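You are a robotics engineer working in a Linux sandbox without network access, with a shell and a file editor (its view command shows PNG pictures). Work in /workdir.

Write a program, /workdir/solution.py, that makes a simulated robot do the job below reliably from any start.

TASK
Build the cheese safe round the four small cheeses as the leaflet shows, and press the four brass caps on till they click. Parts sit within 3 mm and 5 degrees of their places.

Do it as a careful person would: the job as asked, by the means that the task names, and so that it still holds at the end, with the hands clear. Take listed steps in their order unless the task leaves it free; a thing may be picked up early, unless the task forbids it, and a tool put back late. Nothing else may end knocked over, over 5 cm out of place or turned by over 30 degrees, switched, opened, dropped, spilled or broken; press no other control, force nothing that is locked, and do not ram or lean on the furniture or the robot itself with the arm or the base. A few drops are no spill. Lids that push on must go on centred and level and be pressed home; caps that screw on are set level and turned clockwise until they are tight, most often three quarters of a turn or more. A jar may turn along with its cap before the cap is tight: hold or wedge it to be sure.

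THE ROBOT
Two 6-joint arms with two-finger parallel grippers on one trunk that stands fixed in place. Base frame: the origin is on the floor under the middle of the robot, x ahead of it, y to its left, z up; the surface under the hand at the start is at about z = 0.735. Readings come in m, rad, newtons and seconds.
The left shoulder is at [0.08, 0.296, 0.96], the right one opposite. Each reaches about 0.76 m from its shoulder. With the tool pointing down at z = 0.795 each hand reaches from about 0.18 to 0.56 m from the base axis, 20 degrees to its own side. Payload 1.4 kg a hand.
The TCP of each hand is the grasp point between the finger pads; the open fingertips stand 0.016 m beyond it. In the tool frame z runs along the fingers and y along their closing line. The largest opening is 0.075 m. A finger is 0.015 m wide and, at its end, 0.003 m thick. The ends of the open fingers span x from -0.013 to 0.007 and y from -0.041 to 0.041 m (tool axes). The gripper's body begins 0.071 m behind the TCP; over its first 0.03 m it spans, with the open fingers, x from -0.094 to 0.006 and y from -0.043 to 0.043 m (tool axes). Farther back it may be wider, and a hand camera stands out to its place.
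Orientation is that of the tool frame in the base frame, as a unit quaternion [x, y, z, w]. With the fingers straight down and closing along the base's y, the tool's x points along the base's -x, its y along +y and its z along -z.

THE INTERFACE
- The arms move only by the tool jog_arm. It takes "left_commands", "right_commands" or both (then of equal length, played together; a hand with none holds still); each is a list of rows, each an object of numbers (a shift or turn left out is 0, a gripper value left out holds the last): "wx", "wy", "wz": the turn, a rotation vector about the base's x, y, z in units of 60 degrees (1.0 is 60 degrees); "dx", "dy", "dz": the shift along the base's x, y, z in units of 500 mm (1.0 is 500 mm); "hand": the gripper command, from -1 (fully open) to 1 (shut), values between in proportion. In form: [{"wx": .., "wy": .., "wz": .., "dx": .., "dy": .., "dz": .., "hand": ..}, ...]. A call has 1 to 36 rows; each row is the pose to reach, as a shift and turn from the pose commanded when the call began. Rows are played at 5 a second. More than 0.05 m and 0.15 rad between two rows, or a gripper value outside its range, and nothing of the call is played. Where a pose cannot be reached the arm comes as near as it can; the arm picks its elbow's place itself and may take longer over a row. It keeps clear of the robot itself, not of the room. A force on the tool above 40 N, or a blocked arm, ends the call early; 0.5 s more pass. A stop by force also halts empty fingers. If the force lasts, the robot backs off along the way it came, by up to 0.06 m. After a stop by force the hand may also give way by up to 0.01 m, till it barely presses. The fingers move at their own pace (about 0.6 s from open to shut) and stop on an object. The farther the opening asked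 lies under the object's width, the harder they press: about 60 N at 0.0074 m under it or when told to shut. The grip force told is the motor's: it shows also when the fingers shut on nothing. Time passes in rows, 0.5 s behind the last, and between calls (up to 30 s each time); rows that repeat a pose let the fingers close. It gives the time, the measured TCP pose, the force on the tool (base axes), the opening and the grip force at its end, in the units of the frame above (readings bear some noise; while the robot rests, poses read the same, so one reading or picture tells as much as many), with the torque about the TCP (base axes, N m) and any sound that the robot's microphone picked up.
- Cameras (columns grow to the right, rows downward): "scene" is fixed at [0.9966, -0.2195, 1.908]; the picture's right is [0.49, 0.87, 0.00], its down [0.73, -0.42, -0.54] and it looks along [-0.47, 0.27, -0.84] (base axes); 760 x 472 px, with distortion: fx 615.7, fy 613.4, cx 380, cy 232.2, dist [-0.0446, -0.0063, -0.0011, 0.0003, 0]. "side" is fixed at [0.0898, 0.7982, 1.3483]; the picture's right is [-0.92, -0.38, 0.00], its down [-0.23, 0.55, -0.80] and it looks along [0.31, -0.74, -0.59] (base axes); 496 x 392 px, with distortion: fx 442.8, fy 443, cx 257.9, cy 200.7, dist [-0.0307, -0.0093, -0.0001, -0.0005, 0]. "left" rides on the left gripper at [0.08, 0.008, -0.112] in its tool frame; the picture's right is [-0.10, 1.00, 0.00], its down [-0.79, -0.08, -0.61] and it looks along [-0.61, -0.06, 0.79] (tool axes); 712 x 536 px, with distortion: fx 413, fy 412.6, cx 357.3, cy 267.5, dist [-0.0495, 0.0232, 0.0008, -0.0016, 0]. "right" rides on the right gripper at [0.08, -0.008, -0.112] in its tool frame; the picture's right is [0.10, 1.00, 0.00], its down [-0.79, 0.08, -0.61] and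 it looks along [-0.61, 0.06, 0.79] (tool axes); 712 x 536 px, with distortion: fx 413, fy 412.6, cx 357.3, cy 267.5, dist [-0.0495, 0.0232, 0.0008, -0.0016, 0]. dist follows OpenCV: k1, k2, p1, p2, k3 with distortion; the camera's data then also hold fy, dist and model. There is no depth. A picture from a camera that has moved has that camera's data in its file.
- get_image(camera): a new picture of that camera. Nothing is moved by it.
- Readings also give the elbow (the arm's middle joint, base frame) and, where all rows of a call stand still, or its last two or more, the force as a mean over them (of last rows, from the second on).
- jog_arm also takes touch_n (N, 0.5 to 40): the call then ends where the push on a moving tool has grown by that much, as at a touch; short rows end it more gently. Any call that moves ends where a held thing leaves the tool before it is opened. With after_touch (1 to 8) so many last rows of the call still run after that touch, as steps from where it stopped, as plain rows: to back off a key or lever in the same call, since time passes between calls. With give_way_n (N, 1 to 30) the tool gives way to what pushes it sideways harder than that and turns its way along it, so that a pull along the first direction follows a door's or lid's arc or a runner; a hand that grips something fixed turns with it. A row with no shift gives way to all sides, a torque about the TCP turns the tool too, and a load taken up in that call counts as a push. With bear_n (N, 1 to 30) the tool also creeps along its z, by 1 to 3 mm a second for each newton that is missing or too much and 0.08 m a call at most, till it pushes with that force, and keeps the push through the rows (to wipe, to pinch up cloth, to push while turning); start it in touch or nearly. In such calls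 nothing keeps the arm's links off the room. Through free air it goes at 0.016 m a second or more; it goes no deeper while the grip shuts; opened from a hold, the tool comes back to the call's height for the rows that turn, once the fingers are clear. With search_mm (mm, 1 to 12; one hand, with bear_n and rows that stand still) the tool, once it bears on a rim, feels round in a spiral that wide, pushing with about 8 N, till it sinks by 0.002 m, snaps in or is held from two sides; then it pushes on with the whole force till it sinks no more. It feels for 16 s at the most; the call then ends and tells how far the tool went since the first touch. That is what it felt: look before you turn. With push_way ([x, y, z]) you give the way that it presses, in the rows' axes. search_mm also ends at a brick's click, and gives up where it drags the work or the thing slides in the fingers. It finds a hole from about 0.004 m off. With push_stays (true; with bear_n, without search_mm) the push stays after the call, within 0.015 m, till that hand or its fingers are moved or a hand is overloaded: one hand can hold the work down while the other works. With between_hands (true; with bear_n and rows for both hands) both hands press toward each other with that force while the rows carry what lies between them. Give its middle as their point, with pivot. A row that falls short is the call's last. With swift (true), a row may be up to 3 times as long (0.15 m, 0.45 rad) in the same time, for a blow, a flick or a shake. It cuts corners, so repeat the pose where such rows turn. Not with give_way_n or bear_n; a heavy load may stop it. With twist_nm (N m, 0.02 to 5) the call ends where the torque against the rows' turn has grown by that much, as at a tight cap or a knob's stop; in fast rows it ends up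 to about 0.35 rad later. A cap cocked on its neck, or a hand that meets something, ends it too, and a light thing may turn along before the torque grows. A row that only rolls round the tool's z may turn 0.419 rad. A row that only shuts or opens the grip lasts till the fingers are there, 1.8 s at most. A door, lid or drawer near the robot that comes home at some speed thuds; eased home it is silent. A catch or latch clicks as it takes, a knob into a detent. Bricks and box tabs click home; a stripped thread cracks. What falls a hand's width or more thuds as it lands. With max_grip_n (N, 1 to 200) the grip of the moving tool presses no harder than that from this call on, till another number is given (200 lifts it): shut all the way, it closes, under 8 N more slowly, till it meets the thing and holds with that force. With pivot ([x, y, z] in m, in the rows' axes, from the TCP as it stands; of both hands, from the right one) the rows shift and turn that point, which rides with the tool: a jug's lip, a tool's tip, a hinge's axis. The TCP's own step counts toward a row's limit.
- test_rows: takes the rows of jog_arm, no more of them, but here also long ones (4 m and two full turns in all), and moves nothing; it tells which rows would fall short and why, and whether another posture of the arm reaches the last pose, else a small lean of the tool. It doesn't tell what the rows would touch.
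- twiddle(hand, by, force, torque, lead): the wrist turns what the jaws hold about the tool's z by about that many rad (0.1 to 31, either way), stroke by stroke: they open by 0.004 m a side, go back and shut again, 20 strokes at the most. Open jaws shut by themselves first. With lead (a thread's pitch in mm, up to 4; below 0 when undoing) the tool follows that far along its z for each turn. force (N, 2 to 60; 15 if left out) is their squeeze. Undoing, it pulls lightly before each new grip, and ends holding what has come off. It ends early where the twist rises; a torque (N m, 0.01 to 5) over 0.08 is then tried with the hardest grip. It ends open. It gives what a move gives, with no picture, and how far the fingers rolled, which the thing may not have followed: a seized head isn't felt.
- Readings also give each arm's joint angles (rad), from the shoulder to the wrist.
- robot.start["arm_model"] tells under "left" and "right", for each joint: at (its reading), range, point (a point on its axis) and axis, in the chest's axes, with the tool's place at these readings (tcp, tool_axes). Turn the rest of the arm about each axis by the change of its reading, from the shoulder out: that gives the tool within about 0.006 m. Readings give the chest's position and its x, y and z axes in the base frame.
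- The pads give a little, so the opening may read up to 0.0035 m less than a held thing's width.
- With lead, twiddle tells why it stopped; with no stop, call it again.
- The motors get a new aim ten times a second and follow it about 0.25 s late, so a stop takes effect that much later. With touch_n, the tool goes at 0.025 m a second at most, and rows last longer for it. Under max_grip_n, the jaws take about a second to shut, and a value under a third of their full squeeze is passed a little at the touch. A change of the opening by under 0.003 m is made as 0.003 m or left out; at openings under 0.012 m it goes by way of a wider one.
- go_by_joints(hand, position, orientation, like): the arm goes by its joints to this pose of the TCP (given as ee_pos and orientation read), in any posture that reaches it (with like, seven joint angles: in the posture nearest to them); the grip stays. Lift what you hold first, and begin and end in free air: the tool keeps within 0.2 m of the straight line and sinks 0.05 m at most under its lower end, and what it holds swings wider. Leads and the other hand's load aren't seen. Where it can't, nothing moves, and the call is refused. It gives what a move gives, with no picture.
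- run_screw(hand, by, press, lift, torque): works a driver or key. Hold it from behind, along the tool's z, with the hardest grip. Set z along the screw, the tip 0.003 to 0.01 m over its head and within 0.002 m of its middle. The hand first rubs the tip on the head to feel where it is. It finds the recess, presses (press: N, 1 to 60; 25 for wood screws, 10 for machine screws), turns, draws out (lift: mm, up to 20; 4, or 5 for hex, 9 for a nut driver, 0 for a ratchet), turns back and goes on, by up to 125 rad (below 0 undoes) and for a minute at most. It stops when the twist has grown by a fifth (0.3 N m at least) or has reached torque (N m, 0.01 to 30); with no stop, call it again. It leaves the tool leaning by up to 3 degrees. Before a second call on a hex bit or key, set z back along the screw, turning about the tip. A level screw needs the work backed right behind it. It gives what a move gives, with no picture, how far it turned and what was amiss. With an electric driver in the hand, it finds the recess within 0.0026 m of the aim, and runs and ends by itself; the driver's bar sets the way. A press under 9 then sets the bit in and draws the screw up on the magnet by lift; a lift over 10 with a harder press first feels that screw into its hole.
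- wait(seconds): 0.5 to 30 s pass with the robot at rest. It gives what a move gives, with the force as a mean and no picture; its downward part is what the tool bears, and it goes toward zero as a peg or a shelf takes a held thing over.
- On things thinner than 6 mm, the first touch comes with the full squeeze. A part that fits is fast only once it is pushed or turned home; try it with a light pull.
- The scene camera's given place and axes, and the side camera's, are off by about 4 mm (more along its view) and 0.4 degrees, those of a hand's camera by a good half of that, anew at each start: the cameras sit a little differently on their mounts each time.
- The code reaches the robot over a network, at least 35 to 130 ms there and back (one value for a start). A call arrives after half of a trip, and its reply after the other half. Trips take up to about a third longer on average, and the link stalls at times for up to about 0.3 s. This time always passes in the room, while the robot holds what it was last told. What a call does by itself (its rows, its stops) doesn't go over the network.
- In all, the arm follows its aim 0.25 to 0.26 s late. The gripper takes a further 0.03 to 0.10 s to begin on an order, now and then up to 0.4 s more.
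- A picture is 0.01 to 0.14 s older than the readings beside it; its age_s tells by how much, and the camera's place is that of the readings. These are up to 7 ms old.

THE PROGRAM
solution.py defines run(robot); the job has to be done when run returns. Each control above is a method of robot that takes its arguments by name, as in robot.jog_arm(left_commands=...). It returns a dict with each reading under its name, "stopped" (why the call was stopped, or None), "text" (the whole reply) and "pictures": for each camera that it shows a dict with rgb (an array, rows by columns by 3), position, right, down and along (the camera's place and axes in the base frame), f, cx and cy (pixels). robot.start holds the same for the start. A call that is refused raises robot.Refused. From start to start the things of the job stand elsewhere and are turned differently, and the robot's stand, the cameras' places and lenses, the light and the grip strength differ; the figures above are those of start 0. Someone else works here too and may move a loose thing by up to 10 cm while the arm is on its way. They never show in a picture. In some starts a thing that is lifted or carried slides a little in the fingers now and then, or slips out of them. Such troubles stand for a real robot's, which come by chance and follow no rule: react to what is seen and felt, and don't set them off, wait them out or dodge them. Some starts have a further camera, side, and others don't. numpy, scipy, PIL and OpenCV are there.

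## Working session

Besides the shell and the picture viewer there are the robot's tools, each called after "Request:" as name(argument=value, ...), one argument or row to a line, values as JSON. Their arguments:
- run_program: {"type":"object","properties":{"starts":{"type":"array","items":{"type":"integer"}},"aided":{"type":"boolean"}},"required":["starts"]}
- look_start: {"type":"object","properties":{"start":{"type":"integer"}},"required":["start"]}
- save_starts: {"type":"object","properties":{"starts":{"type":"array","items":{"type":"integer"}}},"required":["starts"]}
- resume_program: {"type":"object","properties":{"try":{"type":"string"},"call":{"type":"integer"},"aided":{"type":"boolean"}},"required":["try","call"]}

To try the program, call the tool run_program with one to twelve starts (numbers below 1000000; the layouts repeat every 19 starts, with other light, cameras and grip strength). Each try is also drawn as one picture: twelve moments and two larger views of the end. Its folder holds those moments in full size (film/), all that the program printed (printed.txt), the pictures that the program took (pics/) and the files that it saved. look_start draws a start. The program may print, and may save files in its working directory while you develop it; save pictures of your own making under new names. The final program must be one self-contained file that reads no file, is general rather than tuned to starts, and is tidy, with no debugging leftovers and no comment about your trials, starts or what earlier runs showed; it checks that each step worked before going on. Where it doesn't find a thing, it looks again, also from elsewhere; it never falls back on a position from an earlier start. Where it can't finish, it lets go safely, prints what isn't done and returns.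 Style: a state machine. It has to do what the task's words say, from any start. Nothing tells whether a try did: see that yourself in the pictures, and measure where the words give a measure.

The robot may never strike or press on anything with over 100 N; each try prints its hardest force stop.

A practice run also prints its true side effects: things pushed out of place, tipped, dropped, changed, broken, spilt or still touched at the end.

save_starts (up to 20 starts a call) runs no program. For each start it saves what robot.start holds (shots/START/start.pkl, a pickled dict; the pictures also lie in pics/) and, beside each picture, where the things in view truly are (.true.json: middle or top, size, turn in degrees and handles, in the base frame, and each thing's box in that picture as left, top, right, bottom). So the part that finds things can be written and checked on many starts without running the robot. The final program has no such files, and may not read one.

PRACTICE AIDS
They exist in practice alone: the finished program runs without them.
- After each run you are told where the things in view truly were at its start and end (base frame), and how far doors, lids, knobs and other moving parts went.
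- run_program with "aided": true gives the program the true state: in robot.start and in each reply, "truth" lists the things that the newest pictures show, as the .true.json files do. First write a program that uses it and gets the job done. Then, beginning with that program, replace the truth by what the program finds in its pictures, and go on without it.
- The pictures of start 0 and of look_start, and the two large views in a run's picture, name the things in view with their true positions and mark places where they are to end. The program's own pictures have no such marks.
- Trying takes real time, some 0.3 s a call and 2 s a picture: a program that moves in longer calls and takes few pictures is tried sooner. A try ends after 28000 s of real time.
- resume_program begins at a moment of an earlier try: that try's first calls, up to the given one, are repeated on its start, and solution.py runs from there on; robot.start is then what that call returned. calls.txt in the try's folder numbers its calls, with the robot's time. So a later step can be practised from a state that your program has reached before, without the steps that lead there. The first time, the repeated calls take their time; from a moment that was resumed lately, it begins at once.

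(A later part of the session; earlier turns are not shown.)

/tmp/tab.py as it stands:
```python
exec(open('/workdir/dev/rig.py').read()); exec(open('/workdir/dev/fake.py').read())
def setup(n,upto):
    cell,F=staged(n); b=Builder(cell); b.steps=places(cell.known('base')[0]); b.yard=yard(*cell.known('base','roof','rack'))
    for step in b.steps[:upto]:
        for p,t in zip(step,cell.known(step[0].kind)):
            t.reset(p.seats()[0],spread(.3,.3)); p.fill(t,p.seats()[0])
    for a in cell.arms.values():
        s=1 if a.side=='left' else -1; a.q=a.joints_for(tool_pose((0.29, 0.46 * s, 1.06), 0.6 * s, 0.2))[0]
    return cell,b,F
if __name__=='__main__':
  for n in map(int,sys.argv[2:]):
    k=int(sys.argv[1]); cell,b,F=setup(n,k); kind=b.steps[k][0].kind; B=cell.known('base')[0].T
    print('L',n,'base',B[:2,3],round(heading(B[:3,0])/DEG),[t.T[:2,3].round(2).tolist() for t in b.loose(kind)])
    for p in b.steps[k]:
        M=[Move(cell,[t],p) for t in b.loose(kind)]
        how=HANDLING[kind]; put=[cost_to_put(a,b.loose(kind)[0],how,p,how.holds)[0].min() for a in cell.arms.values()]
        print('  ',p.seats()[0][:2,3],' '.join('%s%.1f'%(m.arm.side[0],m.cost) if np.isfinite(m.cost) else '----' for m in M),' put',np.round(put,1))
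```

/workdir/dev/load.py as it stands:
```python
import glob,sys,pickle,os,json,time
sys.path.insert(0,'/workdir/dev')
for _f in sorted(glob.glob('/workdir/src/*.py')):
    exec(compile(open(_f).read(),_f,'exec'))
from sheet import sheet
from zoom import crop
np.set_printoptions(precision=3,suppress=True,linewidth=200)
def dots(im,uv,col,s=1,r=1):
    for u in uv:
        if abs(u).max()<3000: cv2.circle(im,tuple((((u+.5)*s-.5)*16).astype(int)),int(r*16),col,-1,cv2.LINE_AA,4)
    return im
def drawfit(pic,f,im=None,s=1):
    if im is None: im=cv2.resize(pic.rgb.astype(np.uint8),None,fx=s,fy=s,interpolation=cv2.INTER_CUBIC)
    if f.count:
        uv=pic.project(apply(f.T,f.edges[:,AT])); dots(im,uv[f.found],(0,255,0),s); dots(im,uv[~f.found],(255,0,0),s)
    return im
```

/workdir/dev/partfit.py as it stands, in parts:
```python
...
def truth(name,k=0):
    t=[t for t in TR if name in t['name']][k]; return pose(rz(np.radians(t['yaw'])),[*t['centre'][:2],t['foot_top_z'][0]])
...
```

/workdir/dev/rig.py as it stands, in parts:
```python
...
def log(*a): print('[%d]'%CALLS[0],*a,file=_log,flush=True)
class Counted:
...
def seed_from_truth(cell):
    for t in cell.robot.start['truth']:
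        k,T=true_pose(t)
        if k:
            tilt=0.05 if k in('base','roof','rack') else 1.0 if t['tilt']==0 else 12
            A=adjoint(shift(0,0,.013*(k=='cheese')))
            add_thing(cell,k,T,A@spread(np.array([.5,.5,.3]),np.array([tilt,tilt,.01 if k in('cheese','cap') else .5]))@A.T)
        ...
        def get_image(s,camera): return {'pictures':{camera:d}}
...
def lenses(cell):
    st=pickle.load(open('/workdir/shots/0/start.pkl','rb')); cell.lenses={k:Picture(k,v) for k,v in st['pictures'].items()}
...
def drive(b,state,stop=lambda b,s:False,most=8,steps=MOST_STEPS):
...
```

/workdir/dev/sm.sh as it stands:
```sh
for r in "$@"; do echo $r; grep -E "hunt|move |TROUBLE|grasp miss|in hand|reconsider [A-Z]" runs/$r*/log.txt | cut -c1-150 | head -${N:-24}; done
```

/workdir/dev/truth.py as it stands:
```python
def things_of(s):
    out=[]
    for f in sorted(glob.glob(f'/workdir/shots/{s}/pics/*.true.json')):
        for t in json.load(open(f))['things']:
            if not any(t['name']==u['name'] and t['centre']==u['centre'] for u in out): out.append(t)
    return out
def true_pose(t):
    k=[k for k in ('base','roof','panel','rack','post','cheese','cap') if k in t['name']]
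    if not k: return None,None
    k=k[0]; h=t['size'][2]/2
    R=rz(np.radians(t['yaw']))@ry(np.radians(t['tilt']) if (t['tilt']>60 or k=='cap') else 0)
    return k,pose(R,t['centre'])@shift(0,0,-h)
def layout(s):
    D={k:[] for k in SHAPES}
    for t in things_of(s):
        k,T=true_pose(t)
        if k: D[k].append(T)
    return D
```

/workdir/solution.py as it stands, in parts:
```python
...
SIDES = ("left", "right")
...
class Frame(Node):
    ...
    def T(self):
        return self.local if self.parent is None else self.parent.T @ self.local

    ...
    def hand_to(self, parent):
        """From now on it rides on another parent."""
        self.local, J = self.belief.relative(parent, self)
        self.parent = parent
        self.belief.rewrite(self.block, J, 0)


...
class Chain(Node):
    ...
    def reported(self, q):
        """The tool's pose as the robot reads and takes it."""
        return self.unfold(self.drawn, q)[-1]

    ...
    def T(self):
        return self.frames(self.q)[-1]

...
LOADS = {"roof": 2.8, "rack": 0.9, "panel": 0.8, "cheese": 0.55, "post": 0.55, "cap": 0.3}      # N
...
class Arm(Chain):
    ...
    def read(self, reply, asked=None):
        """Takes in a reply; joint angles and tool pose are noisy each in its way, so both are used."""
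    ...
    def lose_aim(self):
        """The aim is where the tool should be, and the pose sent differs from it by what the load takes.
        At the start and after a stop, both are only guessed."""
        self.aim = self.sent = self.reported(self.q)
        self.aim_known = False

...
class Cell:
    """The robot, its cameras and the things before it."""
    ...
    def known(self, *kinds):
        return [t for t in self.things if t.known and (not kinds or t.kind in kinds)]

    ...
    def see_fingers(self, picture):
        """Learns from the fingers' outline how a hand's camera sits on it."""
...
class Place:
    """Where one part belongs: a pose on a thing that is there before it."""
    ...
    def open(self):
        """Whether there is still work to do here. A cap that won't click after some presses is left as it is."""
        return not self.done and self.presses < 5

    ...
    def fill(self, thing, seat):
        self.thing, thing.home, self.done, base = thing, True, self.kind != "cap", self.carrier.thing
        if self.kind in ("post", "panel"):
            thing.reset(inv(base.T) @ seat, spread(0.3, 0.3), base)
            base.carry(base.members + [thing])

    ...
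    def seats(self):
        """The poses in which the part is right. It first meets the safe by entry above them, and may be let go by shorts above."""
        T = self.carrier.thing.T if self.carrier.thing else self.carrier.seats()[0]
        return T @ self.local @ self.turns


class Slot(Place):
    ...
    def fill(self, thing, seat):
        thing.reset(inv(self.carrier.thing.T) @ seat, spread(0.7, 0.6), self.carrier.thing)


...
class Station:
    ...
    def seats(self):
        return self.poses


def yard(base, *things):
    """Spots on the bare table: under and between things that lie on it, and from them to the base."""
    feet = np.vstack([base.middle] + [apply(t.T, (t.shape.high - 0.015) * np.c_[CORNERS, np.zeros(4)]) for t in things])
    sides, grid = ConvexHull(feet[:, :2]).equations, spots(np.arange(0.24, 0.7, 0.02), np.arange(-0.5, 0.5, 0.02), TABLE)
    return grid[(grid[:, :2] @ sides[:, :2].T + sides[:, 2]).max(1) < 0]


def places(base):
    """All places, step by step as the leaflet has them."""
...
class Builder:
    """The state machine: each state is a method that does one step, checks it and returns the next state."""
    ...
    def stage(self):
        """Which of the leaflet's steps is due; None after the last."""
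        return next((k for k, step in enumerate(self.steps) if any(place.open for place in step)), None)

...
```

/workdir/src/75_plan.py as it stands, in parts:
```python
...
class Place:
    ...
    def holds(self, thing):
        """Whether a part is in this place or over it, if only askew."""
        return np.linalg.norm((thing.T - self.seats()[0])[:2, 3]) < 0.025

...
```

```bash
cd /workdir && cat > dev/tp.py <<'E'
# smoke plan of one stage: tp.py stage upto layouts...
src=open('/tmp/tab.py').read().split("if __name__")[0]; exec(src); save=lambda *a,**k:0
Place.suits=lambda p,o:True; LOADS.update({k:0 for k in LOADS}); Cell.study=lambda cell,cam,*w:{t:True for t in w}; Cell.scan=lambda *a:0
_l=log; log=lambda *a:0 if a[0]=='==' else _l(*a); note=lambda *a:log(*a[1:]) if a[0]=='move' else 0
for n in map(int,sys.argv[3:]):
    cell,b,F=setup(n,int(sys.argv[1])); F.width=lambda k:b.how.width; print('L',n)
    for a in cell.arms.values(): F.T[a.side]=a.reported(a.q); a.lose_aim()
    drive(b,b.choose,stop=lambda b,s:s==b.choose and b.stage()>=int(sys.argv[2]),most=3,steps=90)
E
cp /tmp/tab.py dev/tab.py; sed -i 's#/tmp/tab.py#/workdir/dev/tab.py#' dev/tp.py; export OMP_NUM_THREADS=1; (python3 dev/tp.py 2 4 15 > /tmp/o1.txt 2>&1 &  python3 dev/tp.py 3 4 8 13 > /tmp/o2.txt 2>&1; wait); cat /tmp/o1.txt /tmp/o2.txt | cut -c1-110
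cat > dev/mid.py <<'E'
exec(open('/workdir/dev/rig.py').read())
def run(robot):
    R=Counted(robot); R.start=dict(robot.start); pics={}; truth={}
    for c in ('scene','side','left','right'):
        with contextlib.suppress(robot.Refused):
            r=R.get_image(camera=c); pics[c]=r['pictures'][c]
            for u in r['truth']: truth[u['name'],tuple(u['centre'])]=u
    R.start.update(r); R.start['pictures']=pics; cell=Cell(R); b=Builder(cell)
    for n in SIDES: cell.see_fingers(cell.lenses[n])
    tr=list(truth.values()); print([(u['name'][-6:],u['centre'],u['tilt']) for u in tr if 'chee' in u['name']])
    R.start['truth']=[u for u in tr if any(k in u['name'] for k in('base','rack','roof')) or 'chee' in u['name'] and u['tilt']<30]; seed_from_truth(cell)
    b.steps=places(cell.known('base')[0]); b.yard=yard(*cell.known('base','roof'))
    for p in sum(b.steps[:2],[]):
        for t in cell.known(p.kind):
            if p.holds(t): p.fill(t,p.seats()[0]); t.hand_to(p.carrier.thing)
    for t in cell.things: t.astray=t.kind=='cheese' and not t.known
    b.rounds=1; drive(b,b.overview,stop=lambda b,s:s==b.choose and (b.stage()>1 or sum(p.done for p in b.steps[1])>2 and not any(t.astray for t in cell.things)),most=3,steps=70)
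E
cp dev/mid.py solution.py
```

```text
L 15
[0] post left 1.7 [0.62 0.31 0.74] Place tilt 40 40 [ 0.59 -0.    0.75] [ 0.  0. 90.] 0.0
[40] post left 0.6 [0.63 0.36 0.74] Place tilt 30 30 [ 0.45 -0.    0.75] [ 0.  0. 90.] 0.0
[75] post left 0.9 [0.62 0.26 0.74] Place tilt 30 30 [0.45 0.14 0.75] [  0.   0. 105.] 0.0
[111] post left 0.5 [0.45 0.14 0.75] Place tilt 30 30 [0.59 0.14 0.75] [  0.   0. 105.] 0.0
[147] post left 0.6 [0.61 0.21 0.74] Place tilt 30 30 [0.45 0.14 0.75] [  0.   0. 105.] 0.0
[182] panel right 7.7 [0.39 0.28 0.74] Place tilt 80 80 [0.59 0.07 0.76] [ 20.  -0. 107.] 0.008
[230] panel left 1.6 [0.48 0.27 0.74] Place tilt 40 40 [ 0.52 -0.    0.76] [  0.   0. 107.] 0.0
[277] panel left 1.1 [0.43 0.28 0.74] Place tilt 30 30 [0.45 0.07 0.76] [  0.   0. 107.] 0.0
[323] panel left 1.4 [0.54 0.27 0.74] Place tilt 30 30 [0.52 0.14 0.76] [  0.   0. 107.] 0.0
L 8
[0] panel right 8.9 [0.31 0.29 0.74] Place tilt 80 80 [0.57 0.06 0.76] [  0.   0. 107.] 0.032
[50] panel left 1.3 [0.46 0.29 0.74] Place tilt 40 40 [ 0.5  -0.01  0.76] [  0.   0. 107.] 0.0
[97] panel left 0.6 [0.36 0.29 0.74] Place tilt 30 30 [0.43 0.05 0.76] [  0.   0. 107.] 0.0
[143] panel left 0.6 [0.41 0.29 0.74] Place tilt 30 30 [0.49 0.13 0.76] [  0.   0. 107.] 0.0
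L 13
[0] panel right 4.5 [0.37 0.27 0.74] Place tilt 70 70 [0.62 0.04 0.76] [  0.   0. 107.] 0.016
[49] panel right 3.2 [0.42 0.27 0.74] Place tilt 60 60 [0.48 0.07 0.76] [ 20.  -0. 107.] 0.0
[96] panel left 1.0 [0.47 0.27 0.74] Place tilt 40 40 [ 0.53 -0.01  0.76] [  0.   0. 107.] 0.0
[145] panel left 1.2 [0.52 0.28 0.74] Place tilt 40 40 [0.57 0.12 0.76] [  0.   0. 107.] 0.0
```

Request:
resume_program(
  try="047_start101",
  call=236,
  aided=true,
)

```text
start 101: the program ran to its end; ended at 920 s after 156 calls; force stops 0; side effects: safe cheese2 is still touched; picture: runs/048_start101/film.png
truly, at the start (base frame, m): marble base middle [0.486, 0.067, 0.749], turned -91.0 degrees; grooved post middle [0.549, 0.362, 0.815], turned -89.0 degrees; grooved post middle [0.551, 0.31, 0.815], turned -89.0 degrees; grooved post middle [0.552, 0.258, 0.815], turned -89.0 degrees; grooved post middle [0.553, 0.206, 0.815], turned -89.0 degrees; slatted rack middle [0.58, -0.174, 0.759], turned -89.0 degrees; small round cheese middle [0.647, 0.106, 0.748], turned -107.0 degrees; small round cheese middle [0.309, 0.123, 0.753], turned 12.0 degrees; small round cheese middle [0.421, -0.109, 0.748], turned -12.0 degrees; small round cheese middle [0.343, -0.092, 0.753], turned 47.0 degrees; mesh panel middle [0.329, 0.273, 0.794], turned -89.0 degrees; mesh panel middle [0.379, 0.274, 0.794], turned -89.0 degrees; mesh panel middle [0.429, 0.275, 0.794], turned -89.0 degrees; mesh panel middle [0.479, 0.276, 0.794], turned -89.0 degrees; green roof middle [0.379, -0.264, 0.759], turned 114.0 degrees; brass acorn cap middle [0.572, -0.295, 0.744], turned 28.0 degrees
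truly, at the end (base frame, m): marble base middle [0.486, 0.067, 0.749], turned -91.0 degrees; grooved post middle [0.549, 0.362, 0.815], turned -89.0 degrees; grooved post middle [0.551, 0.31, 0.815], turned -89.0 degrees; grooved post middle [0.552, 0.258, 0.815], turned -89.0 degrees; grooved post middle [0.553, 0.206, 0.815], turned -89.0 degrees; slatted rack middle [0.486, 0.067, 0.781], turned -91.0 degrees; small round cheese middle [0.647, 0.106, 0.748], turned -107.0 degrees; small round cheese middle [0.516, 0.037, 0.78], turned 117.0 degrees; small round cheese middle [0.282, -0.451, 1.045], turned 59.0 degrees; small round cheese middle [0.458, 0.097, 0.78], turned 82.0 degrees; mesh panel middle [0.329, 0.273, 0.794], turned -89.0 degrees; mesh panel middle [0.379, 0.274, 0.794], turned -89.0 degrees; mesh panel middle [0.429, 0.275, 0.794], turned -89.0 degrees; mesh panel middle [0.479, 0.276, 0.794], turned -89.0 degrees; green roof middle [0.379, -0.264, 0.759], turned 114.0 degrees; brass acorn cap middle [0.572, -0.295, 0.744], turned 28.0 degrees
[('cheese', [0.647, 0.106, 0.748], 0), ('cheese', [0.516, 0.037, 0.78], 0), ('cheese', [0.523, 0.102, 0.788], 101), ('cheese', [0.458, 0.097, 0.78], 0)]
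Not done: 2 x cheese, 4 x post, 4 x panel, 1 x roof, 4 x cap
```

```bash
cd /workdir && ls runs | tail -5 && N=60 bash dev/sm.sh 048 | cut -c1-220
```

```text
045_start107
046_start106
047_start101
047_start108
048_start101
048
```

```bash
cd /workdir && wc -l src/*.py && cat dev/batch.py && cat dev/mid.py && cat dev/sm.sh dev/lg.sh
```

```text
    18 src/00_head.py
   103 src/10_math.py
   168 src/20_solids.py
   123 src/25_parts.py
    50 src/26_hand.py
    83 src/30_camera.py
   107 src/40_fit.py
   182 src/45_seek.py
   213 src/50_belief.py
   321 src/60_arm.py
   442 src/70_cell.py
   306 src/75_plan.py
   506 src/80_build.py
  2622 total
exec(open('/workdir/dev/rig.py').read())
def run(robot):
    t0=time.process_time(); cell=Cell(Counted(robot)); b=Builder(cell); drive(b,b.begin,most=14); print(CALLS[0],'calls',round(time.process_time()-t0),'s cpu')
exec(open('/workdir/dev/rig.py').read())
def run(robot):
    R=Counted(robot); R.start=dict(robot.start); pics={}; truth={}
    for c in ('scene','side','left','right'):
        with contextlib.suppress(robot.Refused):
            r=R.get_image(camera=c); pics[c]=r['pictures'][c]
            for u in r['truth']: truth[u['name'],tuple(u['centre'])]=u
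    R.start.update(r); R.start['pictures']=pics; cell=Cell(R); b=Builder(cell)
    for n in SIDES: cell.see_fingers(cell.lenses[n])
    tr=list(truth.values()); print([(u['name'][-6:],u['centre'],u['tilt']) for u in tr if 'chee' in u['name']])
    R.start['truth']=[u for u in tr if any(k in u['name'] for k in('base','rack','roof')) or 'chee' in u['name'] and u['tilt']<30]; seed_from_truth(cell)
    b.steps=places(cell.known('base')[0]); b.yard=yard(*cell.known('base','roof'))
    for p in sum(b.steps[:2],[]):
        for t in cell.known(p.kind):
            if p.holds(t): p.fill(t,p.seats()[0]); t.hand_to(p.carrier.thing)
    for t in cell.things: t.astray=t.kind=='cheese' and not t.known
    b.rounds=1; drive(b,b.overview,stop=lambda b,s:s==b.choose and (b.stage()>1 or sum(p.done for p in b.steps[1])>2 and not any(t.astray for t in cell.things)),most=3,steps=70)
for r in "$@"; do echo $r; grep -E "hunt|move |TROUBLE|grasp miss|in hand|reconsider [A-Z]" runs/$r*/log.txt | cut -c1-150 | head -${N:-24}; done
#!/bin/bash
# lg.sh [run] : short log of a run
d=/workdir/runs/$1; [ -d $d ] || d=$(ls -d /workdir/runs/${1}* | tail -1); echo $d
python3 - "$d" "${2:-0}" "${3:-99999}" <<'PY'
import sys,re
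for l in open(sys.argv[1]+'/log.txt'):
    m=re.match(r'\[(\d+)\]',l)
    if m and not int(sys.argv[2])<=int(m[1])<=int(sys.argv[3]): continue
    if ' look ' in l: l=re.sub(r' n\d+ s0?([\d.]+) x(\d+) d\S+ r\S+',lambda m:' '+m[1]+('x'+m[2] if int(m[2])>9 else ''),l).replace(' | ',' ')
    print(re.sub(r'  +',' ',l.rstrip())[:170])
PY
tail -4 $d/printed.txt
```

```bash
cd /workdir && ls runs/048_start101 | head -30; tail -60 runs/048_start101/log.txt | cut -c1-200; cat runs/048_start101/printed.txt | tail -20 | cut -c1-250
```

```text
b0004.pkl
b0015.pkl
b0017.pkl
b0019.pkl
b0021.pkl
b0023.pkl
b0025.pkl
b0027.pkl
b0029.pkl
b0031.pkl
b0033.pkl
b0035.pkl
b0037.pkl
b0039.pkl
b0041.pkl
b0043.pkl
b0045.pkl
b0047.pkl
b0049.pkl
b0051.pkl
b0053.pkl
b0055.pkl
b0057.pkl
b0059.pkl
b0061.pkl
b0063.pkl
b0065.pkl
b0067.pkl
b0069.pkl
b0071.pkl
[109] look left 0.1s panel2 n66 s0.85 x2 d0.7,-1.1,-0.2 r0.2 | panel1 n127 s0.85 x2 d0.4,0.1,-0.1 r0.1 | base0 n88 s0.95 x2 d-0.2,0.3,-0.3 r0.1 | post3 n166 s0.93 x1 d0.1,0.0,-0.2 r0.1
[109]   again cheese [0.51 0.41 0.76]
[109]   found cheese [0.83 0.5  0.76] 0.99
[109] == survey
[111] look left 0.0s 
[111]   again cheese [0.83 0.5  0.76]
[111] == survey
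[113] look right 0.1s base0 n126 s0.87 x1 d-0.6,-1.0,0.1 r0.2
[113] == survey
[115] look right 0.1s base0 n112 s1.00 x1 d0.4,0.1,0.2 r0.0 | rack0 n164 s0.82 x0 d0.0,-0.0,0.0 r0.0 | !panel2 n123 s0.24 x0 d-0.0,0.1,0.0 r0.0 | post0 n137 s0.93 x0 d0.0,0.1,0.0 r0.0
[115] == survey
[117] look right 0.1s base0 n132 s0.88 x0 d-0.1,-0.4,-0.2 r0.1 | panel2 n30 s0.89 x0 d0.1,-0.1,0.0 r0.0
[117] == survey
[119] look right 0.1s base0 n107 s0.89 x2 d-0.8,-1.3,0.5 r0.2 | !rack0 n91 s0.55 x0 d-0.2,0.1,0.1 r0.0
[119] == survey
[121] look right 0.1s base0 n106 s1.00 x0 d0.0,-0.3,-0.0 r0.0 | !panel2 n116 s0.50 x0 d0.0,-0.1,-0.0 r0.0 | panel0 n134 s0.78 x0 d0.1,-0.0,0.0 r0.0 | panel3 n87 s0.76 x0 d-0.0,-0.0,0.0 r0.0
[121] == survey
[123] look right 0.1s roof0 n181 s0.86 x2 d-0.7,1.1,0.8 r0.2
[123] == survey
[125] look right 0.1s roof0 n205 s0.98 x1 d0.0,1.2,-0.1 r0.2 | base0 n125 s1.00 x0 d-0.1,0.1,0.2 r0.0
[125] == survey
[127] look left 0.1s base0 n92 s0.85 x1 d-0.7,-0.3,-0.4 r0.1 | post2 n157 s0.88 x2 d-0.3,0.2,-0.5 r0.3 | post1 n139 s0.83 x1 d-0.2,0.1,-0.1 r0.1 | post0 n53 s0.90 x0 d-0.0,-0.0,0.1 r0.0
[127] == survey
[129] look left 0.0s 
[129] == survey
[132] look right 0.1s base0 n145 s1.00 x0 d-0.2,0.1,-0.2 r0.0 | panel0 n134 s0.96 x0 d0.1,-0.0,0.1 r0.0 | !panel1 n113 s0.54 x0 d0.0,-0.0,-0.1 r0.0 | rack0 n182 s0.77 x0 d-0.1,0.0,-0.1 r0.0
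[132]   found cheese [0.48 0.47 0.76] 0.98
[132] == survey
[134] look left 0.0s 
[134]   again cheese [0.48 0.47 0.76]
[134] == survey
[136] look right 0.1s roof0 n244 s0.80 x2 d-0.5,1.1,0.5 r0.2
[136]   found cheese [ 0.49 -0.56  0.76] 1.09
[136] == survey
[138] look right 0.0s roof0 n97 s0.99 x0 d-0.6,-0.4,-0.1 r0.1
[138]   again cheese [ 0.49 -0.56  0.76]
[138] == survey
[140] look right 0.1s base0 n77 s0.95 x0 d0.3,0.1,-0.4 r0.1 | post0 n28 s1.00 x1 d0.0,0.1,-0.0 r0.0
[140]   found cheese [0.51 0.44 0.76] 0.91
[140] == survey
[142] look left 0.0s post3 n69 s0.99 x1 d1.1,-0.9,0.2 r0.2
[142]   again cheese [0.51 0.45 0.76]
[142]   found cheese [0.82 0.48 0.76] 0.94
[142] == survey
[144] look left 0.0s 
[144]   again cheese [0.82 0.48 0.76]
[144] == survey
[146] look right 0.1s panel3 n72 s0.65 x1 d0.1,0.6,-0.5 r0.1 | post0 n168 s0.95 x3 d-0.3,-0.1,0.1 r0.0 | panel2 n58 s0.75 x0 d-0.0,0.0,0.0 r0.0 | panel1 n60 s0.88 x0 d0.1,-0.0,0.0 r0.0
[146]   found cheese [0.67 0.39 0.77] 0.94
[146] == survey
[148] look left 0.1s post3 n137 s0.91 x0 d0.0,0.1,-0.2 r0.1 | post2 n137 s0.90 x1 d0.1,0.3,-0.5 r0.1 | post1 n91 s0.84 x3 d-0.3,-0.3,0.3 r0.2
[148]   again cheese [0.67 0.39 0.77]
[148] == survey
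[150] look right 0.0s 
[150] == survey
[152] look right 0.1s base0 n63 s0.87 x1 d-0.4,-0.9,0.7 r0.1 | rack0 n75 s0.63 x0 d-0.1,0.0,-0.0 r0.0
[152] == survey
[154] look right 0.1s panel2 n110 s0.65 x0 d0.0,0.1,0.0 r0.0 | post0 n137 s0.94 x1 d-0.2,-0.1,0.1 r0.1 | !panel3 n86 s0.21 x0 d0.1,-0.1,-0.0 r0.0 | panel1 n67 s0.76 x0 d-0.0,0.0,-0.0 r0.0
[154]   found cheese [0.26 0.21 0.75] 1.01
[154] == end
[('cheese', [0.647, 0.106, 0.748], 0), ('cheese', [0.516, 0.037, 0.78], 0), ('cheese', [0.523, 0.102, 0.788], 101), ('cheese', [0.458, 0.097, 0.78], 0)]
Not done: 2 x cheese, 4 x post, 4 x panel, 1 x roof, 4 x cap
```

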